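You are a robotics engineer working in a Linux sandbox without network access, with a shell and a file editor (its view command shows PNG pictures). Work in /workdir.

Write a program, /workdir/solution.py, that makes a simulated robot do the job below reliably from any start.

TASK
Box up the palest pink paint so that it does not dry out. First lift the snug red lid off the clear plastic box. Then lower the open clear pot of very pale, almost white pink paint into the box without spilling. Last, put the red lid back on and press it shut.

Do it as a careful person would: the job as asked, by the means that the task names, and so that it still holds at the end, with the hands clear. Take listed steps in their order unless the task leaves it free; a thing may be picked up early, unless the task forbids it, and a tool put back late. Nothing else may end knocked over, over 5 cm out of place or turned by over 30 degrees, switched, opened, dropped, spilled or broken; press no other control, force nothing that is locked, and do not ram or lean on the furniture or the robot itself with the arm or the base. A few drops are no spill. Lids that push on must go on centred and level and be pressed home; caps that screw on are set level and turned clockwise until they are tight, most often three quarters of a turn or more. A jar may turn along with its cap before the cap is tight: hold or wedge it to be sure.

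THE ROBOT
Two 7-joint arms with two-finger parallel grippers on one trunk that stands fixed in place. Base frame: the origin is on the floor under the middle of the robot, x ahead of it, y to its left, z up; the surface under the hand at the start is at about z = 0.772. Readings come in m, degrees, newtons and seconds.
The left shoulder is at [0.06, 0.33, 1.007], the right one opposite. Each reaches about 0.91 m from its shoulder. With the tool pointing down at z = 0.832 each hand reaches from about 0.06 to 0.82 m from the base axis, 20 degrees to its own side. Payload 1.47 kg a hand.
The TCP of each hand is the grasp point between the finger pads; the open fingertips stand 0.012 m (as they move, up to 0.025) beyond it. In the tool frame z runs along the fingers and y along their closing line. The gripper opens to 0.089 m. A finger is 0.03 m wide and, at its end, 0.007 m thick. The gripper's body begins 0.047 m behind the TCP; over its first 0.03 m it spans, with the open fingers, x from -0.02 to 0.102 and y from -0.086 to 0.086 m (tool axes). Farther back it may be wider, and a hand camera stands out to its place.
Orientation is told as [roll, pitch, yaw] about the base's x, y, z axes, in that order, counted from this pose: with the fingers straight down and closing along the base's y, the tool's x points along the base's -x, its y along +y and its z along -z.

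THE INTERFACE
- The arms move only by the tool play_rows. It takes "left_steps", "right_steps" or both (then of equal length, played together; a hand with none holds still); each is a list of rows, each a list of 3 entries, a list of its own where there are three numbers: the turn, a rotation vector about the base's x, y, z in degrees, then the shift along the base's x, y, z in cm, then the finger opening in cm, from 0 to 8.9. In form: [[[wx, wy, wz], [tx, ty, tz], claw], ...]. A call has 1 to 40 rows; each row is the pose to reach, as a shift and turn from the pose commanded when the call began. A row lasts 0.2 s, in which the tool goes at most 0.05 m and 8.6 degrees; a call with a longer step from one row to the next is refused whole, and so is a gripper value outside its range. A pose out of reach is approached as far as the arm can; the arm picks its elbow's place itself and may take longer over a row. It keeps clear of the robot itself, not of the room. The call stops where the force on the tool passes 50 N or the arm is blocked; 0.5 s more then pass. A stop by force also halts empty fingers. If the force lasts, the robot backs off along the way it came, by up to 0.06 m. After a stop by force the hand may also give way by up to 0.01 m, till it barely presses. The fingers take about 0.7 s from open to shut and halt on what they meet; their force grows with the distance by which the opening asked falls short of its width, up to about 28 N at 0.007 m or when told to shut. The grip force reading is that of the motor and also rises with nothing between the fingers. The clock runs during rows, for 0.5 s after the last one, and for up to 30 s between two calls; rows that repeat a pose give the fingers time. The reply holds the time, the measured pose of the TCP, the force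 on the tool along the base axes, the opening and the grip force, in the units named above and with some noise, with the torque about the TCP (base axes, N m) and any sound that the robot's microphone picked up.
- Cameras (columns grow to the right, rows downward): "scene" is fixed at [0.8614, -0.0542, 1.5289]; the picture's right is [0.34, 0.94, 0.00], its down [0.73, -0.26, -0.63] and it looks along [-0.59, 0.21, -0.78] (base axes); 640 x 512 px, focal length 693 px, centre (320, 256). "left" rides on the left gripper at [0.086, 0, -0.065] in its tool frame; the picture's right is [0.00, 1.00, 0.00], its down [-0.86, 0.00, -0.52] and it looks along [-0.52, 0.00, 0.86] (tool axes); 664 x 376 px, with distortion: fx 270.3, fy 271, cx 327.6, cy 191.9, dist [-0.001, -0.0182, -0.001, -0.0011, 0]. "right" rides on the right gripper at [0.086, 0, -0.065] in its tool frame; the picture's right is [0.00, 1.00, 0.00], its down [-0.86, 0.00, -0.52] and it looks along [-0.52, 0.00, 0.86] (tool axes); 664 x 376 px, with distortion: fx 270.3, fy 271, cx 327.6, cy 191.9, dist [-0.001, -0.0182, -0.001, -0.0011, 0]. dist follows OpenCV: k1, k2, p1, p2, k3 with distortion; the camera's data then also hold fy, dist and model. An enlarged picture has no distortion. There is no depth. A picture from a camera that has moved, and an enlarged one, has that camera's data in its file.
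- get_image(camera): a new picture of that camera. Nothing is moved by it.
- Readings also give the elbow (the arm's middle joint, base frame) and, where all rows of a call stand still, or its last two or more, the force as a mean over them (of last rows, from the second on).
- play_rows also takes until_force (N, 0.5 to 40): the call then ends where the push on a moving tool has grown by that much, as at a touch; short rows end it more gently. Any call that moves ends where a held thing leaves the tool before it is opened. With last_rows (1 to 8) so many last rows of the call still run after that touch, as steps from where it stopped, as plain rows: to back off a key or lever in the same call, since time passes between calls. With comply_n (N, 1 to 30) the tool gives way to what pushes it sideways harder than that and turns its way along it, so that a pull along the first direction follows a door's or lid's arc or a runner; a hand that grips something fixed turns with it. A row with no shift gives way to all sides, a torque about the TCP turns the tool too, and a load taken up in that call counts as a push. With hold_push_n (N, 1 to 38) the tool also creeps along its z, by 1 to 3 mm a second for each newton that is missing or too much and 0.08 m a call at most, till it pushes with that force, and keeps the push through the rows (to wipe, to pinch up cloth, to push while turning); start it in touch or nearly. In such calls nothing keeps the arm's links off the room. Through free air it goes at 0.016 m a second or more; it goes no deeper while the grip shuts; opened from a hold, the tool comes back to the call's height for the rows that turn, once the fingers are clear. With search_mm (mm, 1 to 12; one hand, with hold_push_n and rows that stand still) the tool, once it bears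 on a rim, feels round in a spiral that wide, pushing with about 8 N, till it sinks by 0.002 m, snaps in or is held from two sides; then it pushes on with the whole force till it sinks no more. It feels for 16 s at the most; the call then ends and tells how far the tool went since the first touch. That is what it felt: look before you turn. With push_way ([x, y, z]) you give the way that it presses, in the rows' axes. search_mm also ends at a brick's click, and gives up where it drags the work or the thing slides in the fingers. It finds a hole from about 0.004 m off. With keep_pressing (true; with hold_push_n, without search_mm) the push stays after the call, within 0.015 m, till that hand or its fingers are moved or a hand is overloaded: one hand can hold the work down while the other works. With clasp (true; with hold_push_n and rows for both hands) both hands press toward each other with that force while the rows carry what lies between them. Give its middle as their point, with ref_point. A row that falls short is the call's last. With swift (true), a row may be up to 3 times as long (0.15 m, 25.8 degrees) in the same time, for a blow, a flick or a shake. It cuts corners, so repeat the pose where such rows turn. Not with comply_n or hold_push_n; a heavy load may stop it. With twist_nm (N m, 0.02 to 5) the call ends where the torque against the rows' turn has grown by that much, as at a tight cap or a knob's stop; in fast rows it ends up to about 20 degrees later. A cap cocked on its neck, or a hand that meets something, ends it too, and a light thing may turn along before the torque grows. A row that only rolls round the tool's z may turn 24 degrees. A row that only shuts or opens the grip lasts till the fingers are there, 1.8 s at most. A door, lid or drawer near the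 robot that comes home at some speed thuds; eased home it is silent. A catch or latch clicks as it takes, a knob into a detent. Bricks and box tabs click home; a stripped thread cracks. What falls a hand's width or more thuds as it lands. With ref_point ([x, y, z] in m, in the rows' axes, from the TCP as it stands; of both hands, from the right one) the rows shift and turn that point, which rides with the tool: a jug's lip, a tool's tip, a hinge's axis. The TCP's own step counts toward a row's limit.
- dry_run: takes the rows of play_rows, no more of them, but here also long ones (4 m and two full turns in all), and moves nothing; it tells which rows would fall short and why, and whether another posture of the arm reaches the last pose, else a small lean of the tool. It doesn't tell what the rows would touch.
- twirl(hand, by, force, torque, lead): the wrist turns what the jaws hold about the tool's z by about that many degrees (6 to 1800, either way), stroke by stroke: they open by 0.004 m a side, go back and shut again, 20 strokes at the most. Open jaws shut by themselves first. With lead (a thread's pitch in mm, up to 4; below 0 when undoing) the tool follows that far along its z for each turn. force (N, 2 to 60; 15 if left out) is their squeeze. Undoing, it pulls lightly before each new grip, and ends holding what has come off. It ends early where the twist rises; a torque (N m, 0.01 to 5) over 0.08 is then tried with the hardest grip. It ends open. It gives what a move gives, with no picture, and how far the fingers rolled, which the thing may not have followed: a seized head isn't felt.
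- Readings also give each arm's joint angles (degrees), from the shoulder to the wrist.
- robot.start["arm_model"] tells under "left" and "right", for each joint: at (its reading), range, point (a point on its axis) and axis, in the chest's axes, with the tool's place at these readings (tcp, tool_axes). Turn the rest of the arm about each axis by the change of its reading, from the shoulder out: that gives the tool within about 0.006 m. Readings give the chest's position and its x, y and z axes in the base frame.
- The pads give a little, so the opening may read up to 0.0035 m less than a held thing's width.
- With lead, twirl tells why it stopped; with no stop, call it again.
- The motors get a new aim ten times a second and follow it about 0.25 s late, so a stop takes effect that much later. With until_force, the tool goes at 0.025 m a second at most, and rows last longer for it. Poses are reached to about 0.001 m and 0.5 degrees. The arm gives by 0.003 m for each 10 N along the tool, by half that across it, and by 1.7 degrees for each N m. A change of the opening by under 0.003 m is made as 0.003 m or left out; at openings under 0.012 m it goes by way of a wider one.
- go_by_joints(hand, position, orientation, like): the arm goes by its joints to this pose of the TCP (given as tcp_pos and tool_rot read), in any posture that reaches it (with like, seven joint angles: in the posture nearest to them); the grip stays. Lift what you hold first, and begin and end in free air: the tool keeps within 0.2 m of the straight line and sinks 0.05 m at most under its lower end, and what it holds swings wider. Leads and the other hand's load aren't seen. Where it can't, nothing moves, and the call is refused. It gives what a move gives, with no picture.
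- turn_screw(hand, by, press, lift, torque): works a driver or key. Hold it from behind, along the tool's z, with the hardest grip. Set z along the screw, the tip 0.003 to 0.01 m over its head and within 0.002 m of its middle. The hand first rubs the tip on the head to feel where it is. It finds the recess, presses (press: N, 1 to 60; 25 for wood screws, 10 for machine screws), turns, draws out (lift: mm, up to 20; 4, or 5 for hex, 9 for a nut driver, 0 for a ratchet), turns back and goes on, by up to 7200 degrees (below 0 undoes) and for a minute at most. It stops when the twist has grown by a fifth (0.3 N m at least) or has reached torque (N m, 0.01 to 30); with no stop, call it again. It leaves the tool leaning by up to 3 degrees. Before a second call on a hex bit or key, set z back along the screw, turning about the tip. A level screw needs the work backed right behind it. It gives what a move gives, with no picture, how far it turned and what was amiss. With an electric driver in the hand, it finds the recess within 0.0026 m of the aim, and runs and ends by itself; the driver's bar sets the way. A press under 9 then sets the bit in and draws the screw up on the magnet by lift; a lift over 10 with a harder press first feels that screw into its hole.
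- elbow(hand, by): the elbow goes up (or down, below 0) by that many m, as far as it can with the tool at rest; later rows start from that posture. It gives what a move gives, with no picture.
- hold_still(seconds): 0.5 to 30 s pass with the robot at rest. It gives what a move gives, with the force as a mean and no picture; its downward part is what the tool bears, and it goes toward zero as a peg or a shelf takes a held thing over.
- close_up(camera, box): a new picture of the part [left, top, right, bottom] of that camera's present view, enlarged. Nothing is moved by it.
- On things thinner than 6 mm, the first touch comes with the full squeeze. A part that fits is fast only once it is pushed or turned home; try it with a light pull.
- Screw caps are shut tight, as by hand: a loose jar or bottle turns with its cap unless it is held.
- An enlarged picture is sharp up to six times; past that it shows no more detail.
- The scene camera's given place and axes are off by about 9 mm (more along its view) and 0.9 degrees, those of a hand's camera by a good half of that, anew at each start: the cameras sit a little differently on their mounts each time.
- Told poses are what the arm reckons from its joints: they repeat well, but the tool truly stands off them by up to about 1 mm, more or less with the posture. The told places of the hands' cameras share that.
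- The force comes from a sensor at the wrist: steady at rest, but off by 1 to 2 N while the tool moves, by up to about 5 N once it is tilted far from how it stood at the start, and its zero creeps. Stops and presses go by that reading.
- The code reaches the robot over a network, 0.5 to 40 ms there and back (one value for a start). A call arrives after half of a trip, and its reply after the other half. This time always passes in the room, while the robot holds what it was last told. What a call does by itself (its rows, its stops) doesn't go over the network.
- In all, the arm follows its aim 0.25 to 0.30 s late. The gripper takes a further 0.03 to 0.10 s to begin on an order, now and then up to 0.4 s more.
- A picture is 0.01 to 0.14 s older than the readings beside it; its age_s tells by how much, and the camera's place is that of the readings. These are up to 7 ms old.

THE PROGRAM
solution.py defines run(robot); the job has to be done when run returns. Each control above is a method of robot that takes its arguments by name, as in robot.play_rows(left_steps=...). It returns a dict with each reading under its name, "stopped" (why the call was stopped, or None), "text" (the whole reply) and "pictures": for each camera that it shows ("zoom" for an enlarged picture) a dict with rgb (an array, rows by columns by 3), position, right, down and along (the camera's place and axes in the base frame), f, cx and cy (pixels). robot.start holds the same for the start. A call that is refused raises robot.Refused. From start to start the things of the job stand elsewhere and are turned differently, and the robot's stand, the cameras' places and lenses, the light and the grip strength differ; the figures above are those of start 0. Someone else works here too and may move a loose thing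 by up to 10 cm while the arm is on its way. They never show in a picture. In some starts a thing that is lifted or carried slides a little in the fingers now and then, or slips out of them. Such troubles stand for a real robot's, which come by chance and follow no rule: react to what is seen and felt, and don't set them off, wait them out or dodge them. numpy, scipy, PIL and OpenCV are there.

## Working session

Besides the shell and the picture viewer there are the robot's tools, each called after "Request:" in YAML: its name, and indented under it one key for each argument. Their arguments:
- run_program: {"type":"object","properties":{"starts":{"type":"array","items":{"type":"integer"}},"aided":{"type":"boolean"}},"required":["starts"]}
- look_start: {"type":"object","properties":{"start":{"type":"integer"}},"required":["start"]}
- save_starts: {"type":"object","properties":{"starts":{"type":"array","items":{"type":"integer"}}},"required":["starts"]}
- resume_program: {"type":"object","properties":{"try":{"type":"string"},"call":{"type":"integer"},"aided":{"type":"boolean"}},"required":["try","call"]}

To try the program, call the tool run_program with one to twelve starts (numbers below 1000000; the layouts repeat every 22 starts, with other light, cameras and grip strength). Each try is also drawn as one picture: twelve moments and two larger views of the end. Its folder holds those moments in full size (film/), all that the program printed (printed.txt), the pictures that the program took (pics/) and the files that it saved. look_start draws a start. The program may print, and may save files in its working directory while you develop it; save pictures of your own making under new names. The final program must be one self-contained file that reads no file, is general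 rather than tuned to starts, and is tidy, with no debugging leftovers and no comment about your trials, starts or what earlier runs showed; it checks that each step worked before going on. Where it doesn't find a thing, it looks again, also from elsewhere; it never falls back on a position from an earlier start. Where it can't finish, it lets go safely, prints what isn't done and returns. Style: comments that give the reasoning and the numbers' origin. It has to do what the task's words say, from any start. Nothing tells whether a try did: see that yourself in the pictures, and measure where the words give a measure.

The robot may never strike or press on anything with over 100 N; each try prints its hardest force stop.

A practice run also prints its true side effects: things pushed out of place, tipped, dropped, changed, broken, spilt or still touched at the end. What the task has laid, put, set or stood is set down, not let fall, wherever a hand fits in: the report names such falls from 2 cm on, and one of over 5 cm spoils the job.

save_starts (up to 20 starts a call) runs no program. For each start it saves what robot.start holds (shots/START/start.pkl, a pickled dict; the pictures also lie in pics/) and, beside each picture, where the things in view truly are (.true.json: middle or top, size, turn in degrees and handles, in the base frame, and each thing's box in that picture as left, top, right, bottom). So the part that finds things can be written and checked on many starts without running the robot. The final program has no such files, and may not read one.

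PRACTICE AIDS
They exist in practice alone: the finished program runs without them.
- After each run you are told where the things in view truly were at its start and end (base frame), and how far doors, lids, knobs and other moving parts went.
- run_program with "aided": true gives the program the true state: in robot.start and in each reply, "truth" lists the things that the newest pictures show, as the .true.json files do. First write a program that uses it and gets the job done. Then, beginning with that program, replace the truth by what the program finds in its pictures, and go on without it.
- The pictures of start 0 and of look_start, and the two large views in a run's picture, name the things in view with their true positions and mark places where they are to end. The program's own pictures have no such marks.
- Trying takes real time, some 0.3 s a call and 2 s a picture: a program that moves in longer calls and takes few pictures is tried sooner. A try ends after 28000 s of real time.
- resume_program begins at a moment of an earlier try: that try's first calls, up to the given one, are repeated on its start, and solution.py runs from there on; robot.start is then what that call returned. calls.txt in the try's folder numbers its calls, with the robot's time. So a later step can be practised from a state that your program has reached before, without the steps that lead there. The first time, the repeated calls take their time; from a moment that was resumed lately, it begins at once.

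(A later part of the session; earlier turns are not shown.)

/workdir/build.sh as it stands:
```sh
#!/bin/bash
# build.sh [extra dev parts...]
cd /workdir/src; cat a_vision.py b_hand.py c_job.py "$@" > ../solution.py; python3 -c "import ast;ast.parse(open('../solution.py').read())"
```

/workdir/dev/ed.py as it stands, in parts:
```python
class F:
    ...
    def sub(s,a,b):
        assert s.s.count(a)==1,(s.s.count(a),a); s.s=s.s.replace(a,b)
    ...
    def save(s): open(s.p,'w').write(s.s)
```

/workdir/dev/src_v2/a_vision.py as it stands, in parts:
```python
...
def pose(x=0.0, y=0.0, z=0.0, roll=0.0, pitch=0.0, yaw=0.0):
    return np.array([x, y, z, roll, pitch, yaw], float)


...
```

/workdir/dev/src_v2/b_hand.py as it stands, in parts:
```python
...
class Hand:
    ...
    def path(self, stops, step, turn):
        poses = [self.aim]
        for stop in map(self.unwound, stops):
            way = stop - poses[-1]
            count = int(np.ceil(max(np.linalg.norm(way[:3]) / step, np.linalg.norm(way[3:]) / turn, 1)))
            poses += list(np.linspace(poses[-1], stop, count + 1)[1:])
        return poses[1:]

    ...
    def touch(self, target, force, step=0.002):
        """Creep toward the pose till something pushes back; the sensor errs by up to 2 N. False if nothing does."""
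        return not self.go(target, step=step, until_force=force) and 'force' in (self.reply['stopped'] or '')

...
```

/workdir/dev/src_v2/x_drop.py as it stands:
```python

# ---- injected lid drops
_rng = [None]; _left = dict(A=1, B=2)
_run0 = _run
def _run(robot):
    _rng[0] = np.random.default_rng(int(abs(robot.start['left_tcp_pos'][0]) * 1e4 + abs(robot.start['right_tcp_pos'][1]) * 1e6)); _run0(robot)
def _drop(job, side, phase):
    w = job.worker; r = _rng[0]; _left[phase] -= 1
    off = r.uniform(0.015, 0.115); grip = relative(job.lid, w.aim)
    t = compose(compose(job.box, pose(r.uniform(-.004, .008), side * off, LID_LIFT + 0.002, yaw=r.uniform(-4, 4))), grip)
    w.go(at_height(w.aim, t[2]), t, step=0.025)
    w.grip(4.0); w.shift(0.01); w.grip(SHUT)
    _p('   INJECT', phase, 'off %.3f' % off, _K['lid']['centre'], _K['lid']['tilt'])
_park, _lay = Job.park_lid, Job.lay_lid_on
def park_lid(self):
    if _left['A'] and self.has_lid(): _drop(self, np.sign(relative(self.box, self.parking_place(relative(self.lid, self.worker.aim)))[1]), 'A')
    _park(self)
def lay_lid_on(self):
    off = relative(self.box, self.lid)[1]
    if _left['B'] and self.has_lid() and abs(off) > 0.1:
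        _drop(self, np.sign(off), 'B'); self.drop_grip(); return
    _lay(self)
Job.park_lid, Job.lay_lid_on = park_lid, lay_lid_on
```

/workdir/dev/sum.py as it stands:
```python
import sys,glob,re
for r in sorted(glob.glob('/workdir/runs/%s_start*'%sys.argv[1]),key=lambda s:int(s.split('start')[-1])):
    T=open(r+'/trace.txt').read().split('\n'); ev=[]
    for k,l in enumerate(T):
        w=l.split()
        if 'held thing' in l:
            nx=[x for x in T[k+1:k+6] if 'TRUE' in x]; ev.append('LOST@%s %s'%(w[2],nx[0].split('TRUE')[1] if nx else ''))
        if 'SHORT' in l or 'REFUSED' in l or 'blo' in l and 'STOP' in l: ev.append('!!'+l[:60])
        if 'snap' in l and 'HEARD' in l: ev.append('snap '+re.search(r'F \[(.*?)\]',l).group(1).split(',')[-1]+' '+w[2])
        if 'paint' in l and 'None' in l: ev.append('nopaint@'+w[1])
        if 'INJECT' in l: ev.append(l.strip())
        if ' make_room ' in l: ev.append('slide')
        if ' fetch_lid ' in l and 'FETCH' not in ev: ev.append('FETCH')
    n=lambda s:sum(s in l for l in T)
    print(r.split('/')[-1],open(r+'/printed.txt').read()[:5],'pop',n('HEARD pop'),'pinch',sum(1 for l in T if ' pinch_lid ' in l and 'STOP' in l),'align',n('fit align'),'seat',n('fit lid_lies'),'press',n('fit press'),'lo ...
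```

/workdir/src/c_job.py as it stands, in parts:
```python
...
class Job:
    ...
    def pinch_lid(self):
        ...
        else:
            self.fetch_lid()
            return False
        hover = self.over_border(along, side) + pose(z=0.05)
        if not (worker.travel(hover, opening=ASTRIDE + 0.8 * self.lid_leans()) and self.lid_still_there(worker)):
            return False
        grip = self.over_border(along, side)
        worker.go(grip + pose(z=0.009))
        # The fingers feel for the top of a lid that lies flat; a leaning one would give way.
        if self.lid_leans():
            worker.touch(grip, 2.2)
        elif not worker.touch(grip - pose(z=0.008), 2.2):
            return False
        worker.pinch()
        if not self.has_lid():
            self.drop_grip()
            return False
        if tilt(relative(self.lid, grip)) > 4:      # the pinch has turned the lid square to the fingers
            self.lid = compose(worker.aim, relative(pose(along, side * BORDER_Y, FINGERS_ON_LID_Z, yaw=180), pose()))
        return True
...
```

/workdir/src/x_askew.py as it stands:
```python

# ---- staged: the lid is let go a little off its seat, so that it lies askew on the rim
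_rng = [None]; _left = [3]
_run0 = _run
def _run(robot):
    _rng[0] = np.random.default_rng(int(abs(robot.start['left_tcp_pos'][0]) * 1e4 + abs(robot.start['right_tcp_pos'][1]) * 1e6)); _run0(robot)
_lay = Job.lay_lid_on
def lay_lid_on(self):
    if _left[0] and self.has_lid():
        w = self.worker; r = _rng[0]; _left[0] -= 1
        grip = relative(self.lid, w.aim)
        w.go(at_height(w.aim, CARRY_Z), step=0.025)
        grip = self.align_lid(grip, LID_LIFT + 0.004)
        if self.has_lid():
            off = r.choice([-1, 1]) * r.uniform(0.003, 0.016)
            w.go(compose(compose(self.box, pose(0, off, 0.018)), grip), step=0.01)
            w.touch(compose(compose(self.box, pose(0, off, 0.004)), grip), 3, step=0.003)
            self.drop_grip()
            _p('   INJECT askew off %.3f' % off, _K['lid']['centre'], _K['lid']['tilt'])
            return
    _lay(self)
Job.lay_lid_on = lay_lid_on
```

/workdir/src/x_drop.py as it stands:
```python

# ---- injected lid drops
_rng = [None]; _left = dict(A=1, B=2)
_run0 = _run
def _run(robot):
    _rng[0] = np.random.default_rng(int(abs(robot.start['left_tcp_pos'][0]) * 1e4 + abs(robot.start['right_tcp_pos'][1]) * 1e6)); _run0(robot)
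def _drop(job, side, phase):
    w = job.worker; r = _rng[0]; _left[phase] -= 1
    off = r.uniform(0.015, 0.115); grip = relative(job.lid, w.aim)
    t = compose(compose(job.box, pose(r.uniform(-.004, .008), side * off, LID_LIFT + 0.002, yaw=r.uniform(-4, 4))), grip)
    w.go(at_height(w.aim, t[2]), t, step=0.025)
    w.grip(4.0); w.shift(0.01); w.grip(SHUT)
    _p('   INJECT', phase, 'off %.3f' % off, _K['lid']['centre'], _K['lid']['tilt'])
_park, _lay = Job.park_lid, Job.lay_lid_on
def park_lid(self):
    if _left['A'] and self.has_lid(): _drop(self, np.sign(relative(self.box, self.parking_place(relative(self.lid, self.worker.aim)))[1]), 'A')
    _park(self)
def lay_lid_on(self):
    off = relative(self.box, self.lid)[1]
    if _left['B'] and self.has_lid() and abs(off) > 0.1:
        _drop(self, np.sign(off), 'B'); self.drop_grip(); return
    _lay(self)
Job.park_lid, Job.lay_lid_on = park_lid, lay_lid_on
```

Request:
run_program:
  starts: [1,4,8,14,16,20]
  aided: true

```text
start 1: the program ran to its end; ended at 247 s after 221 calls; force stops 0; side effects: none; picture: runs/050_start1/film.png
truly, at the start (base frame, m): odds box middle [0.53, -0.05, 0.802], turned 0.0 degrees; pot of pale pink paint middle [0.661, -0.171, 0.799], turned -147.0 degrees; lid middle [0.53, -0.05, 0.831], turned 0.0 degrees; finished canvas middle [0.57, 0.38, 0.756], turned -99.0 degrees; pot of violet paint middle [0.771, 0.069, 0.799], turned -139.0 degrees; rinse jar middle [0.76, -0.345, 0.822], turned -90.0 degrees
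truly, at the end (base frame, m): odds box middle [0.53, -0.05, 0.802], turned 0.0 degrees; lid middle [0.53, -0.05, 0.831], turned 0.0 degrees; rinse jar middle [0.76, -0.345, 0.822], turned -90.0 degrees; pot of violet paint middle [0.777, -0.095, 0.799], turned -143.0 degrees; pot of violet paint middle [0.771, 0.069, 0.799], turned -139.0 degrees; canvas middle [0.785, -0.5, 0.78], turned -88.0 degrees; pot of violet paint middle [0.831, 0.012, 0.855], turned -121.0 degrees; pot lid middle [0.831, 0.011, 0.822], turned -125.0 degrees; pot of violet paint middle [0.831, 0.011, 0.799], turned -125.0 degrees
Done: the pot is in the box and the lid is shut.
t 247.0

start 4: the program ran to its end; ended at 246 s after 215 calls; force stops 0; side effects: none; picture: runs/050_start4/film.png
truly, at the start (base frame, m): odds box middle [0.58, 0.0, 0.802], turned 0.0 degrees; pot of pale pink paint middle [0.67, 0.111, 0.799], turned 0.0 degrees; lid middle [0.58, 0.0, 0.831], turned 0.0 degrees; finished canvas middle [0.62, 0.43, 0.756], turned -99.0 degrees
truly, at the end (base frame, m): odds box middle [0.581, -0.002, 0.802], turned 0.0 degrees; pot of pale pink paint middle [0.592, -0.003, 0.803], turned 0.0 degrees; lid middle [0.581, -0.002, 0.831], turned 0.0 degrees; finished canvas middle [0.62, 0.43, 0.756], turned -99.0 degrees; pot of violet paint middle [0.827, -0.045, 0.799], turned -143.0 degrees; pot of violet paint middle [0.821, 0.119, 0.799], turned -139.0 degrees; pot of cobalt paint middle [0.781, 0.436, 0.775], turned -131.0 degrees; pot of violet paint middle [0.881, 0.062, 0.855], turned -121.0 degrees; pot lid middle [0.881, 0.061, 0.822], turned -125.0 degrees; pot of violet paint middle [0.881, 0.061, 0.799], turned -125.0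 degrees
Done: the pot is in the box and the lid is shut.
t 245.8

start 8: the program ran to its end; ended at 209 s after 179 calls; force stops 0; side effects: none; picture: runs/050_start8/film.png
truly, at the start (base frame, m): odds box middle [0.48, 0.0, 0.802], turned 0.0 degrees; pot of pale pink paint middle [0.573, 0.15, 0.799], turned -51.0 degrees; lid middle [0.48, 0.0, 0.831], turned 0.0 degrees
truly, at the end (base frame, m): odds box middle [0.48, 0.0, 0.802], turned 0.0 degrees; lid middle [0.48, 0.0, 0.831], turned 0.0 degrees; finished canvas middle [0.52, 0.43, 0.756], turned -99.0 degrees; pot of cobalt paint middle [0.681, 0.436, 0.775], turned -131.0 degrees; pot of cobalt paint middle [0.767, 0.351, 0.775], turned -141.0 degrees; pot of violet paint middle [0.727, -0.045, 0.799], turned -143.0 degrees; pot of cobalt paint middle [0.763, 0.437, 0.775], turned -109.0 degrees; pot of violet paint middle [0.721, 0.119, 0.799], turned -139.0 degrees; cup of sky blue paint middle [0.749, 0.533, 0.775], turned -126.0 degrees; pot of violet paint middle [0.781, 0.062, 0.855], turned -121.0 degrees; pot lid middle [0.781, 0.061, 0.822], turned -125.0 degrees; pot of violet paint middle [0.781, 0.061, 0.799], turned -125.0 degrees; sheet of paper middle [0.5, 0.69, 0.748], its own corners [[0.421, 0.791, 0.748], [0.432, 0.581, 0.749], [0.58, 0.589, 0.748], [0.569, 0.799, 0.748]], 100% lying open
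Done: the pot is in the box and the lid is shut.
t 209.4

start 14: the program ran to its end; ended at 243 s after 217 calls; force stops 0; side effects: none; picture: runs/050_start14/film.png
truly, at the start (base frame, m): odds box middle [0.53, 0.05, 0.802], turned 0.0 degrees; pot of pale pink paint middle [0.635, -0.057, 0.799], turned 77.0 degrees; lid middle [0.53, 0.05, 0.831], turned 0.0 degrees; rinse jar middle [0.76, -0.245, 0.822], turned -90.0 degrees; finished canvas middle [0.57, 0.48, 0.756], turned -99.0 degrees; pot of violet paint middle [0.771, 0.169, 0.799], turned -139.0 degrees; pot of violet paint middle [0.777, 0.005, 0.799], turned -143.0 degrees
truly, at the end (base frame, m): odds box middle [0.531, 0.049, 0.802], turned 1.0 degrees; lid middle [0.531, 0.049, 0.831], turned 1.0 degrees; rinse jar middle [0.76, -0.245, 0.822], turned -90.0 degrees; pot of violet paint middle [0.777, 0.005, 0.799], turned -143.0 degrees; canvas middle [0.785, -0.4, 0.78], turned -88.0 degrees; pot of violet paint middle [0.771, 0.169, 0.799], turned -139.0 degrees; pot of violet paint middle [0.831, 0.112, 0.855], turned -121.0 degrees; pot lid middle [0.831, 0.111, 0.822], turned -125.0 degrees; pot of violet paint middle [0.831, 0.111, 0.799], turned -125.0 degrees; canvas middle [0.785, -0.58, 0.78], turned -93.0 degrees
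Done: the pot is in the box and the lid is shut.
t 242.6

start 16: the program ran to its end; ended at 259 s after 224 calls; force stops 0; side effects: none; picture: runs/050_start16/film.png
truly, at the start (base frame, m): odds box middle [0.53, -0.05, 0.802], turned 0.0 degrees; pot of pale pink paint middle [0.669, 0.058, 0.799], turned 93.0 degrees; lid middle [0.53, -0.05, 0.831], turned 0.0 degrees
truly, at the end (base frame, m): odds box middle [0.53, -0.051, 0.802], turned 0.0 degrees; lid middle [0.53, -0.051, 0.831], turned 0.0 degrees; finished canvas middle [0.57, 0.38, 0.756], turned -99.0 degrees; pot of cobalt paint middle [0.731, 0.386, 0.775], turned -131.0 degrees; pot of violet paint middle [0.777, -0.095, 0.799], turned -143.0 degrees; pot of violet paint middle [0.771, 0.069, 0.799], turned -139.0 degrees; sheet of paper middle [0.55, 0.64, 0.748], its own corners [[0.471, 0.741, 0.748], [0.482, 0.531, 0.749], [0.63, 0.539, 0.748], [0.619, 0.749, 0.748]], 100% lying open; pot of cobalt paint middle [0.813, 0.387, 0.775], turned -109.0 degrees; cup of sky blue paint middle [0.799, 0.483, 0.775], turned -126.0 degrees; pot of cobalt paint middle [0.817, 0.301, 0.775], turned -141.0 degrees; pot of violet paint middle [0.831, 0.012, 0.855], turned -121.0 degrees; pot lid middle [0.831, 0.011, 0.822], turned -125.0 degrees; pot of violet paint middle [0.831, 0.011, 0.799], turned -125.0 degrees
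Done: the pot is in the box and the lid is shut.
t 258.8

start 20: the program ran to its end; ended at 232 s after 199 calls; force stops 0; side effects: none; picture: runs/050_start20/film.png
truly, at the start (base frame, m): odds box middle [0.58, 0.05, 0.802], turned 0.0 degrees; pot of pale pink paint middle [0.723, -0.071, 0.799], turned -159.0 degrees; lid middle [0.58, 0.05, 0.831], turned 0.0 degrees
truly, at the end (base frame, m): odds box middle [0.581, 0.049, 0.802], turned 1.0 degrees; pot of pale pink paint middle [0.593, 0.051, 0.803], turned -70.0 degrees; lid middle [0.578, 0.076, 0.837], turned 7.0 degrees; pot of violet paint middle [0.827, 0.005, 0.799], turned -143.0 degrees; pot of violet paint middle [0.821, 0.169, 0.799], turned -139.0 degrees; rinse jar middle [0.81, -0.245, 0.822], turned -90.0 degrees; canvas middle [0.835, -0.4, 0.78], turned -88.0 degrees; pot of violet paint middle [0.881, 0.112, 0.855], turned -121.0 degrees; pot lid middle [0.881, 0.111, 0.822], turned -125.0 degrees; pot of violet paint middle [0.881, 0.111, 0.799], turned -125.0 degrees
Stopped: the lid would not snap shut. Not done: put the lid on and press it shut.
t 231.6
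```

```bash
cd /workdir && python3 dev/sum.py 050; awk '/align_lid/{f=1} f' runs/050_start20/trace.txt | grep -v "drop_grip\|locate_lid [lr]" | cut -c1-160
```

```text
050_start1 Done: pop 1 pinch 6 align 9 seat 4 press 1 locate 12 ['INJECT askew off 0.013 [0.529, -0.035, 0.839] 12', 'INJECT askew off 0.011 [0.529, -0.037, 0.837] 11', 'INJECT askew off 0.014 [0.53, -0.034, 0.837] 12', 'LOST@pinch_lid  lid [0.53, -0.03, 0.84] yaw 1.0 tilt 4', 'LOST@align_lid  lid [0.53, -0.05, 0.833] yaw 0.0 tilt 0', 'snap  28.9 press_lid']
050_start4 Done: pop 1 pinch 5 align 10 seat 4 press 1 locate 11 ['INJECT askew off -0.009 [0.582, -0.013, 0.84] 12', 'INJECT askew off -0.012 [0.581, -0.016, 0.837] 11', 'INJECT askew off 0.009 [0.581, 0.009, 0.837] 10', 'snap  19.2 press_lid']
050_start8 Done: pop 1 pinch 5 align 7 seat 4 press 1 locate 7 ['INJECT askew off -0.006 [0.48, -0.006, 0.838] 10', 'INJECT askew off -0.014 [0.481, -0.015, 0.839] 12', 'INJECT askew off 0.007 [0.48, 0.01, 0.837] 10', 'snap  22.9 press_lid']
050_start14 Done: pop 1 pinch 5 align 8 seat 4 press 1 locate 12 ['INJECT askew off 0.005 [0.531, 0.056, 0.837] 10', 'INJECT askew off 0.007 [0.53, 0.06, 0.837] 10', 'INJECT askew off 0.012 [0.53, 0.064, 0.839] 12', 'snap  26.2 press_lid']
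050_start16 Done: pop 1 pinch 5 align 10 seat 4 press 1 locate 12 ['nopaint@tie_cameras', 'INJECT askew off -0.005 [0.53, -0.055, 0.838] 9', 'INJECT askew off -0.005 [0.529, -0.057, 0.838] 10', 'INJECT askew off -0.011 [0.529, -0.063, 0.84] 12', 'snap  27.3 press_lid']
050_start20 Stopp pop 1 pinch 5 align 6 seat 3 press 0 locate 13 ['INJECT askew off 0.004 [0.58, 0.054, 0.838] 10', 'INJECT askew off 0.008 [0.58, 0.059, 0.837] 10', 'LOST@pinch_lid  lid [0.58, 0.062, 0.84] yaw 0.0 tilt 4', 'INJECT askew off 0.009 [0.58, 0.06, 0.84] 12']
 82 122.8 align_lid r [580.2 7.7 888.7 0.2 -0.3 -179.4] F [-0.1, -0.1, -0.5] w 0.012    
        TRUE lid [0.58, 0.05, 0.859] yaw 0.0 tilt 1
      fit align_lid 23 LID [579.4 52.5 859.5 -0.9 -0.1 0.4] vs guess [-0.2 1.0 -0.6 -0.7 -0.2 -0.1] [0.76 0.75] 
 85 123.8 align_lid r [581.0 6.3 888.6 -0.8 -0.7 -178.8] F [-0.2, 0.2, -0.3] w 0.012    
      fit align_lid 25 LID [579.7 51.4 859.9 -0.1 0.4 1.0] vs guess [0.1 -0.1 -0.2 0.1 0.4 0.4] [0.76 0.75] 
 88 125.0 lay_lid_on r [580.8 9.5 878.8 -0.7 -0.7 -178.9] F [-0.2, -0.1, -0.1] w 0.012    
        TRUE lid [0.58, 0.052, 0.849] yaw 1.0 tilt 0
 89 126.6 lay_lid_on r [581.2 9.8 870.8 -0.8 -0.7 -178.9] F [-0.4, -0.1, 0.5] w 0.012 STOP stopped in row 5 (right hand): the force on t   
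        TRUE lid [0.581, 0.052, 0.841] yaw 1.0 tilt 0
        TRUE lid [0.58, 0.057, 0.84] yaw 1.0 tilt 2
        TRUE lid [0.58, 0.054, 0.838] yaw 1.0 tilt 10
   INJECT askew off 0.004 [0.58, 0.054, 0.838] 10
      fit lid_lies_in_seat 27 LID [579.4 56.8 838.4 -9.7 0.1 1.1] vs guess [-0.1 5.4 4.3 -9.5 0.1 0.5] [0.86 0.88] 
      find_lid locate_lid 28 ('[578.8 55.4 839.2 -9.7 0.7 0.9]', 1.0, '[0.2 0.2 0.5 0.7 0.4 0.3]')
      find_lid locate_lid 29 ('[578.8 55.8 838.6 -8.5 1.4 1.2]', 0.91, '[0.3 0.1 0.6 1.2 0.8 0.2]')
 99 135.2 pinch_lid r [579.3 13.5 924.8 0.0 -1.1 -178.7] F [-0.3, -0.2, -0.2] w 0.0252    
      fit lid_still_there 30 LID [579.7 56.8 838.2 -10.1 0.8 1.2] vs guess [1.0 1.0 -0.3 -1.6 -0.6 -0.1] [0.92] 
101 136.2 pinch_lid r [580.1 14.6 884.4 -0.1 -0.9 -178.8] F [-0.1, 0.0, 0.3] w 0.0247    
102 138.5 pinch_lid r [580.6 14.6 871.6 -0.1 -0.9 -178.8] F [-0.1, -0.3, 0.8] w 0.0247 STOP stopped in row 9 (right hand): the force on t   
103 139.6 pinch_lid r [580.5 14.6 871.9 -0.1 -0.8 -178.8] F [-0.2, 0.1, 0.9] w 0.0199    
104 141.1 pinch_lid r [580.7 14.3 872.1 -0.1 -0.8 -178.8] F [-0.2, -0.1, 0.8] w 0.0173    
105 142.2 pinch_lid r [581.0 14.2 872.2 -0.2 -0.7 -178.8] F [0.6, -0.5, 2.7] w 0.0125    
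        TRUE lid [0.581, 0.055, 0.838] yaw 1.0 tilt 8
106 143.4 pinch_lid r [581.0 14.2 872.1 -0.2 -0.6 -178.7] F [-0.2, -0.7, 3.2] w 0.0125    
107 144.3 pinch_lid r [580.9 14.3 872.0 -0.3 -0.6 -178.7] F [0.6, 0.0, 2.2] w 0.0125    
108 145.2 lay_lid_on r [580.6 14.2 885.5 0.0 -0.8 -178.9] F [-0.1, 0.1, -0.3] w 0.0125    
        TRUE lid [0.58, 0.056, 0.851] yaw 1.0 tilt 8
109 145.9 align_lid r [579.3 8.1 889.9 0.2 -0.1 -179.4] F [-0.4, 0.0, -0.3] w 0.0125    
        TRUE lid [0.58, 0.049, 0.856] yaw 1.0 tilt 8
      fit align_lid 32 LID [579.5 51.9 856.9 -8.8 -0.3 0.3] vs guess [-0.1 0.4 -3.2 -8.6 -0.4 -0.3] [0.76 0.71] 
112 147.1 align_lid r [579.6 2.8 886.2 -8.4 -0.3 -179.2] F [-0.7, 0.3, -0.8] w 0.0125    
        TRUE lid [0.58, 0.048, 0.859] yaw 1.0 tilt 1
      fit align_lid 34 LID [579.0 51.0 859.7 -0.3 -0.0 0.3] vs guess [-0.6 -0.4 -0.4 -0.1 -0.1 -0.3] [0.79 0.62] 
115 148.3 lay_lid_on r [579.9 10.8 876.5 -8.5 -0.1 -179.2] F [-0.2, -0.2, -0.4] w 0.0125    
        TRUE lid [0.58, 0.056, 0.849] yaw 1.0 tilt 1
116 149.9 lay_lid_on r [580.2 10.8 869.3 -8.4 -0.3 -179.2] F [-0.2, -0.3, 0.3] w 0.0125 STOP stopped in row 5 (right hand): the force on t   
        TRUE lid [0.58, 0.056, 0.842] yaw 1.0 tilt 0
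        TRUE lid [0.58, 0.06, 0.84] yaw 1.0 tilt 4
        TRUE lid [0.58, 0.059, 0.837] yaw 1.0 tilt 10
   INJECT askew off 0.008 [0.58, 0.059, 0.837] 10
      fit lid_lies_in_seat 36 LID [579.2 61.1 838.1 -10.4 0.1 0.6] vs guess [-0.3 9.8 4.1 -10.2 0.0 -0.0] [0.89 0.92] 
      find_lid locate_lid 37 ('[578.4 60.8 838.5 -9.8 1.2 0.7]', 0.92, '[0.3 0.1 0.6 1.0 0.8 0.2]')
124 155.8 pinch_lid r [579.5 19.3 926.3 -0.2 -1.2 -179.4] F [-0.5, 0.2, 0.1] w 0.0223    
      fit lid_still_there 38 LID [579.3 61.4 837.9 -11.0 0.7 0.7] vs guess [0.9 0.7 -0.5 -1.2 -0.5 -0.1] [0.93] 
126 156.9 pinch_lid r [580.4 19.5 884.9 0.2 -0.7 -179.5] F [-0.2, -0.3, 0.3] w 0.0223    
127 159.3 pinch_lid r [580.5 19.6 872.0 0.2 -0.7 -179.5] F [0.0, -0.2, 0.5] w 0.0223 STOP stopped in row 9 (right hand): the force on t   
128 160.2 pinch_lid r [579.7 19.2 872.1 0.2 -0.7 -179.5] F [0.0, 0.0, 0.5] w 0.0192    
129 161.2 pinch_lid r [579.8 19.2 872.4 0.2 -0.7 -179.5] F [-0.4, -0.3, 0.9] w 0.0163    
130 162.2 pinch_lid r [579.7 19.2 871.7 0.1 -0.6 -179.5] F [-0.3, -0.1, 0.2] w 0.0132 STOP stopped in row 2 (right hand): the held thing   
        TRUE lid [0.58, 0.062, 0.84] yaw 0.0 tilt 4
131 163.1 pinch_lid r [579.7 19.1 871.8 0.1 -0.6 -179.5] F [0.0, -0.1, -0.1] w 0.012    
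132 164.0 pinch_lid r [579.7 19.1 871.7 0.1 -0.6 -179.5] F [-0.2, -0.1, 0.0] w 0.012    
133 164.8 lay_lid_on r [579.7 19.4 885.3 0.1 -0.6 -179.5] F [-0.2, -0.1, -0.6] w 0.012    
        TRUE lid [0.58, 0.061, 0.853] yaw 0.0 tilt 4
134 165.5 align_lid r [579.6 8.1 890.0 0.3 0.1 -179.5] F [-0.2, -0.1, -0.6] w 0.012    
        TRUE lid [0.581, 0.05, 0.858] yaw 0.0 tilt 4
      fit align_lid 40 LID [580.1 52.8 858.7 -4.9 -0.5 0.3] vs guess [0.5 1.3 -1.4 -4.7 -0.5 -0.3] [0.81 0.73] 
137 166.6 align_lid r [580.0 4.8 888.5 -4.5 -0.3 -179.4] F [-0.2, -0.2, -0.5] w 0.012    
        TRUE lid [0.58, 0.049, 0.86] yaw 0.0 tilt 1
      fit align_lid 42 LID [580.2 51.3 860.5 0.0 -0.1 0.3] vs guess [0.6 -0.1 0.4 0.2 -0.1 -0.3] [0.83 0.74] 
140 167.8 lay_lid_on r [579.6 13.5 878.9 -4.5 -0.3 -179.4] F [0.1, -0.3, -0.3] w 0.012    
        TRUE lid [0.58, 0.058, 0.85] yaw 1.0 tilt 1
141 169.3 lay_lid_on r [579.5 13.3 870.2 -4.5 -0.4 -179.4] F [-0.4, -0.3, 1.1] w 0.012 STOP stopped in row 5 (right hand): the force on t   
        TRUE lid [0.58, 0.058, 0.841] yaw 0.0 tilt 0
        TRUE lid [0.58, 0.06, 0.84] yaw 1.0 tilt 12
   INJECT askew off 0.009 [0.58, 0.06, 0.84] 12
      fit lid_lies_in_seat 44 LID [578.6 62.2 840.6 -11.3 -1.8 0.9] vs guess [-0.9 10.8 6.5 -11.1 -1.9 0.3] [0.86 0.89] 
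      find_lid locate_lid 45 ('[577.7 61.8 841.2 -12.5 -1.3 0.9]', 0.92, '[0.2 0.2 0.5 1.2 0.6 0.2]')
149 174.8 pinch_lid r [577.5 20.4 931.3 -0.1 1.2 -178.9] F [-0.4, 0.2, 0.1] w 0.0223    
      fit lid_still_there 46 LID [578.3 62.5 840.6 -11.9 -1.6 0.9] vs guess [0.6 0.8 -0.4 0.6 -0.3 -0.1] [0.93] 
151 175.9 pinch_lid r [578.2 20.3 888.6 0.1 1.2 -178.9] F [0.1, -0.1, 0.5] w 0.0223    
152 178.2 pinch_lid r [578.7 20.8 871.7 0.1 1.2 -179.0] F [-0.1, -0.1, 0.3] w 0.0223    
        TRUE lid [0.58, 0.06, 0.841] yaw 1.0 tilt 2
        TRUE lid [0.579, 0.061, 0.84] yaw 1.0 tilt 12
      find_lid locate_lid 47 ('[577.7 63.0 841.4 -12.5 -1.3 1.3]', 0.91, '[0.2 0.2 0.5 1.2 0.6 0.2]')
156 182.5 pinch_lid r [577.0 21.6 931.2 0.1 1.4 -178.3] F [-0.1, -0.3, 0.1] w 0.0223    
      fit lid_still_there 48 LID [578.6 63.5 840.5 -12.1 -1.4 1.2] vs guess [1.0 0.7 -0.8 0.4 -0.1 -0.0] [0.93] 
158 183.6 pinch_lid r [578.1 22.0 888.6 0.1 1.4 -178.3] F [0.0, -0.3, 0.4] w 0.0223    
159 185.9 pinch_lid r [578.8 22.2 871.9 0.1 1.4 -178.4] F [-0.3, 0.1, 0.2] w 0.0223    
        TRUE lid [0.58, 0.061, 0.841] yaw 1.0 tilt 3
        TRUE lid [0.579, 0.063, 0.839] yaw 1.0 tilt 12
      find_lid locate_lid 49 ('[577.8 64.5 840.9 -12.4 -1.3 1.5]', 0.91, '[0.2 0.2 0.5 1.3 0.6 0.2]')
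163 189.9 pinch_lid r [577.0 24.3 931.2 -0.1 1.3 -178.0] F [-0.5, 0.1, 0.4] w 0.0223    
      fit lid_still_there 50 LID [578.7 65.3 839.5 -12.4 -1.1 1.6] vs guess [0.9 1.0 -1.2 0.0 0.1 0.1] [0.92] 
165 191.0 pinch_lid r [580.0 23.2 887.8 0.1 1.2 -178.2] F [-0.3, -0.3, 0.2] w 0.0223    
166 193.3 pinch_lid r [579.4 23.7 871.0 0.1 1.1 -178.2] F [-0.2, -0.4, 0.9] w 0.0223    
        TRUE lid [0.58, 0.063, 0.841] yaw 1.0 tilt 0
        TRUE lid [0.58, 0.065, 0.839] yaw 2.0 tilt 12
      find_lid locate_lid 51 ('[577.9 66.9 840.6 -12.8 -0.9 1.7]', 0.91, '[0.2 0.2 0.5 1.3 0.6 0.2]')
170 197.4 pinch_lid r [578.5 25.5 930.3 0.1 0.9 -178.0] F [-0.2, -0.3, 0.0] w 0.0223    
      fit lid_still_there 52 LID [579.0 67.4 839.6 -12.8 -1.1 1.7] vs guess [1.1 0.7 -0.9 -0.0 -0.2 0.0] [0.93] 
172 198.4 pinch_lid r [579.3 26.6 888.5 0.1 0.9 -178.0] F [-0.1, -0.3, 0.2] w 0.0223    
173 200.8 pinch_lid r [579.5 26.2 871.7 0.1 0.9 -178.0] F [0.0, -0.2, 0.5] w 0.0223    
        TRUE lid [0.58, 0.065, 0.841] yaw 2.0 tilt 3
        TRUE lid [0.579, 0.067, 0.839] yaw 2.0 tilt 13
      find_lid locate_lid 53 ('[577.8 68.6 839.7 -13.2 -0.7 2.3]', 0.91, '[0.2 0.2 0.6 1.3 0.6 0.2]')
177 204.7 pinch_lid r [578.5 26.9 929.7 0.1 0.7 -177.3] F [-0.1, -0.2, 0.0] w 0.0223    
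      fit lid_still_there 54 LID [578.9 68.5 838.6 -13.1 -0.8 2.3] vs guess [1.1 0.1 -1.1 0.1 -0.2 0.0] [0.93] 
179 205.8 pinch_lid r [580.7 26.4 887.3 0.1 0.7 -177.3] F [-0.1, -0.3, 0.4] w 0.0223    
180 208.1 pinch_lid r [580.6 26.5 870.6 0.1 0.7 -177.3] F [-0.3, -0.6, 1.3] w 0.0223    
        TRUE lid [0.58, 0.068, 0.841] yaw 2.0 tilt 0
        TRUE lid [0.58, 0.07, 0.838] yaw 3.0 tilt 13
      find_lid locate_lid 55 ('[578.1 71.2 839.1 -13.1 -0.0 2.9]', 0.92, '[0.2 0.2 0.5 1.3 0.6 0.2]')
184 212.6 pinch_lid r [579.4 30.3 929.7 0.1 -0.1 -176.8] F [-0.1, -0.3, 0.0] w 0.0223    
      fit lid_still_there 56 LID [578.6 72.0 838.9 -13.5 -0.7 2.9] vs guess [0.6 0.8 -0.0 -0.4 -0.7 -0.2] [0.91] 
186 213.8 pinch_lid r [580.0 31.1 888.3 0.3 0.6 -176.8] F [-0.1, -0.2, -0.2] w 0.0223    
187 216.1 pinch_lid r [579.9 31.0 871.7 0.3 0.6 -176.8] F [0.3, -0.5, 0.6] w 0.0223    
        TRUE lid [0.579, 0.07, 0.84] yaw 3.0 tilt 4
        TRUE lid [0.579, 0.072, 0.838] yaw 4.0 tilt 13
      find_lid locate_lid 57 ('[577.5 73.7 838.8 -13.7 -0.0 3.9]', 0.91, '[0.2 0.2 0.6 1.3 0.7 0.2]')
191 219.4 pinch_lid r [579.8 32.3 929.7 0.2 0.2 -175.6] F [0.0, -0.5, -0.4] w 0.0223    
      fit lid_still_there 58 LID [578.5 73.7 837.9 -13.8 -0.4 3.9] vs guess [1.0 0.1 -0.9 -0.1 -0.3 -0.0] [0.93] 
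193 220.5 pinch_lid r [581.3 32.1 888.5 0.2 0.3 -175.7] F [-0.1, -0.2, 0.2] w 0.0223    
194 222.8 pinch_lid r [581.1 32.5 871.3 0.2 0.2 -175.7] F [-0.1, -0.3, 0.9] w 0.0223    
        TRUE lid [0.579, 0.073, 0.841] yaw 4.0 tilt 2
195 224.2 let_go r [580.7 32.8 999.5 0.2 0.1 -175.7] F [-0.1, -0.2, -1.0] w 0.0223    
        TRUE lid [0.579, 0.074, 0.837] yaw 5.0 tilt 14
196 227.4 let_go r [499.4 -360.1 1050.6 -0.1 0.0 -89.9] F [-0.1, -0.2, -0.1] w 0.0223    [0.3, -7.6, -3.9, 111.4, -0.6, 76.2, -93.6]
197 228.1 let_go l [519.9 47.4 798.8 -0.4 67.8 -179.6] F [0.1, 0.1, 0.6] w 0.0785    
198 229.2 release_box l [519.9 47.4 798.8 -0.3 67.8 -179.5] F [0.3, 0.1, 0.6] w 0.0888    
        TRUE lid [0.579, 0.076, 0.838] yaw 4.0 tilt 12
199 231.6 release_box l [460.2 47.0 919.9 -0.4 67.8 -179.6] F [0.3, 0.1, 0.6] w 0.0888    
        TRUE lid [0.578, 0.076, 0.837] yaw 7.0 tilt 14
```

```bash
cd /workdir && python3 - <<'E'
import sys; sys.path.insert(0,'dev')
from ed import F
f=F('c_job.py')
f.sub('''        # The fingers feel for the top of a lid that lies flat; a leaning one would give way.
''','''        # The fingers feel for the lid's top. A leaning lid would give way, and one on the rim rocks down by 11 mm.
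''')
f.sub("elif not worker.touch(grip - pose(z=0.008), 2.2):","elif not worker.touch(grip - pose(z=0.014), 2.2):")
f.save()
E
./build.sh z_dev.py x_askew.py
```

```text
(no output)
```

Request:
run_program:
  starts: [20,2,6,11,13,19]
  aided: true

```text
start 20: the program ran to its end; ended at 211 s after 180 calls; force stops 0; side effects: none; picture: runs/051_start20/film.png
truly, at the start (base frame, m): odds box middle [0.58, 0.05, 0.802], turned 0.0 degrees; pot of pale pink paint middle [0.723, -0.071, 0.799], turned -159.0 degrees; lid middle [0.58, 0.05, 0.831], turned 0.0 degrees
truly, at the end (base frame, m): odds box middle [0.58, 0.05, 0.802], turned 0.0 degrees; lid middle [0.58, 0.05, 0.831], turned 0.0 degrees; pot of violet paint middle [0.827, 0.005, 0.799], turned -143.0 degrees; pot of violet paint middle [0.821, 0.169, 0.799], turned -139.0 degrees; rinse jar middle [0.81, -0.245, 0.822], turned -90.0 degrees; canvas middle [0.835, -0.4, 0.78], turned -88.0 degrees; pot of violet paint middle [0.881, 0.112, 0.855], turned -121.0 degrees; pot lid middle [0.881, 0.111, 0.822], turned -125.0 degrees; pot of violet paint middle [0.881, 0.111, 0.799], turned -125.0 degrees
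Done: the pot is in the box and the lid is shut.
t 211.2

start 2: the program ran to its end; ended at 215 s after 188 calls; force stops 0; side effects: none; picture: runs/051_start2/film.png
truly, at the start (base frame, m): odds box middle [0.53, -0.05, 0.802], turned 0.0 degrees; pot of pale pink paint middle [0.679, -0.132, 0.799], turned 1.0 degrees; lid middle [0.53, -0.05, 0.831], turned 0.0 degrees; finished canvas middle [0.57, 0.38, 0.756], turned -99.0 degrees; pot of violet paint middle [0.771, 0.069, 0.799], turned -139.0 degrees
truly, at the end (base frame, m): odds box middle [0.53, -0.051, 0.802], turned 0.0 degrees; lid middle [0.53, -0.051, 0.831], turned 0.0 degrees; rinse jar middle [0.76, -0.345, 0.822], turned -90.0 degrees; pot of violet paint middle [0.777, -0.095, 0.799], turned -143.0 degrees; pot of violet paint middle [0.771, 0.069, 0.799], turned -139.0 degrees; canvas middle [0.785, -0.5, 0.78], turned -88.0 degrees; pot of violet paint middle [0.831, 0.012, 0.855], turned -121.0 degrees; pot lid middle [0.831, 0.011, 0.822], turned -125.0 degrees; pot of violet paint middle [0.831, 0.011, 0.799], turned -125.0 degrees
Done: the pot is in the box and the lid is shut.
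t 214.7

start 6: the program ran to its end; ended at 217 s after 187 calls; force stops 0; side effects: none; picture: runs/051_start6/film.png
truly, at the start (base frame, m): odds box middle [0.48, -0.05, 0.802], turned 0.0 degrees; pot of pale pink paint middle [0.558, 0.06, 0.799], turned 139.0 degrees; lid middle [0.48, -0.05, 0.831], turned 0.0 degrees
truly, at the end (base frame, m): odds box middle [0.481, -0.049, 0.802], turned -1.0 degrees; pot of pale pink paint middle [0.493, -0.05, 0.803], turned 134.0 degrees; lid middle [0.481, -0.049, 0.831], turned -1.0 degrees; finished canvas middle [0.52, 0.38, 0.756], turned -99.0 degrees; pot of cobalt paint middle [0.681, 0.386, 0.775], turned -131.0 degrees; pot of cobalt paint middle [0.763, 0.387, 0.775], turned -109.0 degrees; pot of violet paint middle [0.727, -0.095, 0.799], turned -143.0 degrees; pot of cobalt paint middle [0.767, 0.301, 0.775], turned -141.0 degrees; cup of sky blue paint middle [0.749, 0.483, 0.775], turned -126.0 degrees; pot of violet paint middle [0.721, 0.069, 0.799], turned -139.0 degrees; sheet of paper middle [0.5, 0.64, 0.748], its own corners [[0.421, 0.741, 0.748], [0.432, 0.531, 0.749], [0.58, 0.539, 0.748], [0.569, 0.749, 0.748]], 100% lying open; pot of violet paint middle [0.781, 0.012, 0.855], turned -121.0 degrees; cup of sky blue paint middle [0.808, 0.568, 0.831], turned -121.0 degrees; pot lid middle [0.781, 0.011, 0.822], turned -125.0 degrees; cup of sky blue paint middle [0.824, 0.472, 0.775], turned -124.0 degrees; pot of violet paint middle [0.781, 0.011, 0.799], turned -125.0 degrees
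Done: the pot is in the box and the lid is shut.
t 217.2

start 11: the program ran to its end; ended at 212 s after 182 calls; force stops 0; side effects: none; picture: runs/051_start11/film.png
truly, at the start (base frame, m): odds box middle [0.48, 0.0, 0.802], turned 0.0 degrees; pot of pale pink paint middle [0.517, 0.15, 0.799], turned 34.0 degrees; lid middle [0.48, 0.0, 0.831], turned 0.0 degrees; finished canvas middle [0.52, 0.43, 0.756], turned -99.0 degrees; pot of violet paint middle [0.721, 0.119, 0.799], turned -139.0 degrees
truly, at the end (base frame, m): odds box middle [0.48, 0.0, 0.802], turned 0.0 degrees; lid middle [0.48, 0.0, 0.831], turned 0.0 degrees; finished canvas middle [0.52, 0.43, 0.756], turned -99.0 degrees; pot of cobalt paint middle [0.681, 0.436, 0.775], turned -131.0 degrees; pot of cobalt paint middle [0.767, 0.351, 0.775], turned -141.0 degrees; pot of violet paint middle [0.727, -0.045, 0.799], turned -143.0 degrees; pot of cobalt paint middle [0.763, 0.437, 0.775], turned -109.0 degrees; pot of violet paint middle [0.721, 0.119, 0.799], turned -139.0 degrees; cup of sky blue paint middle [0.749, 0.533, 0.775], turned -126.0 degrees; pot of violet paint middle [0.781, 0.062, 0.855], turned -121.0 degrees; pot lid middle [0.781, 0.061, 0.822], turned -125.0 degrees; pot of violet paint middle [0.781, 0.061, 0.799], turned -125.0 degrees; sheet of paper middle [0.5, 0.69, 0.748], its own corners [[0.421, 0.791, 0.748], [0.432, 0.581, 0.749], [0.58, 0.589, 0.748], [0.569, 0.799, 0.748]], 100% lying open
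Done: the pot is in the box and the lid is shut.
t 211.8

start 13: the program ran to its end; ended at 219 s after 176 calls; force stops 0; side effects: none; picture: runs/051_start13/film.png
truly, at the start (base frame, m): odds box middle [0.53, -0.05, 0.802], turned 0.0 degrees; pot of pale pink paint middle [0.561, 0.062, 0.799], turned -92.0 degrees; lid middle [0.53, -0.05, 0.831], turned 0.0 degrees; finished canvas middle [0.57, 0.38, 0.756], turned -99.0 degrees
truly, at the end (base frame, m): odds box middle [0.531, -0.05, 0.802], turned 0.0 degrees; lid middle [0.531, -0.05, 0.831], turned 0.0 degrees; finished canvas middle [0.57, 0.38, 0.756], turned -99.0 degrees; pot of cobalt paint middle [0.731, 0.386, 0.775], turned -131.0 degrees; pot of violet paint middle [0.777, -0.095, 0.799], turned -143.0 degrees; pot of violet paint middle [0.771, 0.069, 0.799], turned -139.0 degrees; sheet of paper middle [0.55, 0.64, 0.748], its own corners [[0.471, 0.741, 0.748], [0.482, 0.531, 0.749], [0.629, 0.539, 0.748], [0.618, 0.749, 0.748]], 100% lying open; pot of cobalt paint middle [0.813, 0.387, 0.775], turned -109.0 degrees; cup of sky blue paint middle [0.799, 0.483, 0.775], turned -126.0 degrees; pot of cobalt paint middle [0.817, 0.302, 0.775], turned -141.0 degrees; pot of violet paint middle [0.831, 0.012, 0.855], turned -121.0 degrees; pot lid middle [0.831, 0.011, 0.822], turned -125.0 degrees; pot of violet paint middle [0.831, 0.011, 0.799], turned -125.0 degrees
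Done: the pot is in the box and the lid is shut.
t 219.3

start 19: the program ran to its end; ended at 217 s after 182 calls; force stops 0; side effects: none; picture: runs/051_start19/film.png
truly, at the start (base frame, m): odds box middle [0.53, 0.0, 0.802], turned 0.0 degrees; pot of pale pink paint middle [0.648, 0.149, 0.799], turned 69.0 degrees; lid middle [0.53, 0.0, 0.831], turned 0.0 degrees; finished canvas middle [0.57, 0.43, 0.756], turned -99.0 degrees
truly, at the end (base frame, m): odds box middle [0.53, 0.0, 0.802], turned 0.0 degrees; lid middle [0.53, 0.0, 0.831], turned 0.0 degrees; finished canvas middle [0.57, 0.43, 0.756], turned -99.0 degrees; pot of cobalt paint middle [0.731, 0.436, 0.775], turned -131.0 degrees; pot of violet paint middle [0.777, -0.045, 0.799], turned -143.0 degrees; pot of violet paint middle [0.771, 0.119, 0.799], turned -139.0 degrees; pot of cobalt paint middle [0.817, 0.351, 0.775], turned -141.0 degrees; pot of cobalt paint middle [0.813, 0.437, 0.775], turned -109.0 degrees; pot of violet paint middle [0.831, 0.062, 0.855], turned -121.0 degrees; pot lid middle [0.831, 0.061, 0.822], turned -125.0 degrees; pot of violet paint middle [0.831, 0.061, 0.799], turned -125.0 degrees; cup of sky blue paint middle [0.799, 0.533, 0.775], turned -126.0 degrees
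Done: the pot is in the box and the lid is shut.
t 216.8
```

```bash
cd /workdir && python3 dev/sum.py 051; diff dev/src_v2/c_job.py src/c_job.py; md5sum solution.py; for s in 20 2 6 11 13 19; do echo $s pinches $(grep -c "fit lid_still_there" runs/051_start$s/trace.txt); done
```

```text
051_start2 Done: pop 1 pinch 6 align 10 seat 4 press 1 locate 7 ['nopaint@tie_cameras', 'INJECT askew off -0.004 [0.53, -0.056, 0.838] 10', 'LOST@pinch_lid  lid [0.53, -0.058, 0.853] yaw -1.0 tilt 4', 'INJECT askew off 0.009 [0.531, -0.04, 0.837] 11', 'INJECT askew off -0.006 [0.53, -0.058, 0.837] 10', 'snap  21.5 press_lid']
051_start6 Done: pop 1 pinch 5 align 9 seat 4 press 1 locate 7 ['LOST@park_lid  lid [0.497, -0.168, 0.808] yaw 29.0 tilt 38', 'INJECT askew off -0.007 [0.482, -0.057, 0.84] 11', 'INJECT askew off 0.008 [0.482, -0.039, 0.84] 12', 'INJECT askew off 0.003 [0.481, -0.042, 0.837] 10', 'snap  21.1 press_lid']
051_start11 Done: pop 1 pinch 5 align 8 seat 4 press 1 locate 7 ['INJECT askew off -0.008 [0.48, -0.011, 0.837] 10', 'INJECT askew off 0.003 [0.48, 0.004, 0.838] 9', 'INJECT askew off -0.014 [0.48, -0.016, 0.837] 12', 'snap  31.1 press_lid']
051_start13 Done: pop 1 pinch 5 align 5 seat 4 press 1 locate 8 ['LOST@lay_lid_on  lid [0.542, -0.158, 0.785] yaw 3.0 tilt 3', 'slide', 'INJECT askew off 0.014 [0.531, -0.005, 0.837] 12', 'INJECT askew off 0.012 [0.531, -0.007, 0.837] 12', 'snap  20.0 press_lid']
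051_start19 Done: pop 1 pinch 5 align 8 seat 4 press 1 locate 7 ['INJECT askew off -0.013 [0.53, -0.015, 0.837] 11', 'INJECT askew off 0.004 [0.53, 0.005, 0.838] 10', 'INJECT askew off 0.011 [0.531, 0.014, 0.837] 11', 'snap  20.8 press_lid']
051_start20 Done: pop 1 pinch 5 align 7 seat 4 press 1 locate 7 ['INJECT askew off 0.004 [0.581, 0.056, 0.84] 11', 'LOST@lay_lid_on  lid [0.58, 0.064, 0.837] yaw 1.0 tilt 11', 'INJECT askew off 0.008 [0.579, 0.06, 0.837] 10', 'snap  18.4 press_lid']
223a224
>         edge = compose(self.lid, pose(along, side * BORDER_Y))
226d226
<             edge = compose(self.lid, pose(along, side * BORDER_Y))
228c228,231
<         return compose(self.lid, pose(along, side * BORDER_Y, FINGERS_ON_LID_Z, yaw=180))
---
>         # On the rim, the lid's high side may rock down at a touch; slanting fingers would then shut above it.
>         if side * edge[3] > 0:
>             edge[3] = 0
>         return compose(edge, pose(z=FINGERS_ON_LID_Z, yaw=180))
253c256
<         # The fingers feel for the top of a lid that lies flat; a leaning one would give way.
---
>         # The fingers feel for the lid's top. A leaning lid would give way, and one on the rim rocks down by 11 mm.
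256c259
<         elif not worker.touch(grip - pose(z=0.008), 2.2):
---
>         elif not worker.touch(grip - pose(z=0.014), 2.2):
262c265
<         if self.lid_leans():
---
>         if tilt(relative(self.lid, grip)) > 4:      # the pinch has turned the lid square to the fingers
58de5066ecaa4378fc3facbf6e97c918  solution.py
20 pinches 8
2 pinches 8
6 pinches 8
11 pinches 8
13 pinches 8
19 pinches 8
```

```bash
cd /workdir && ./build.sh z_dev.py x_drop.py
```

```text
(no output)
```

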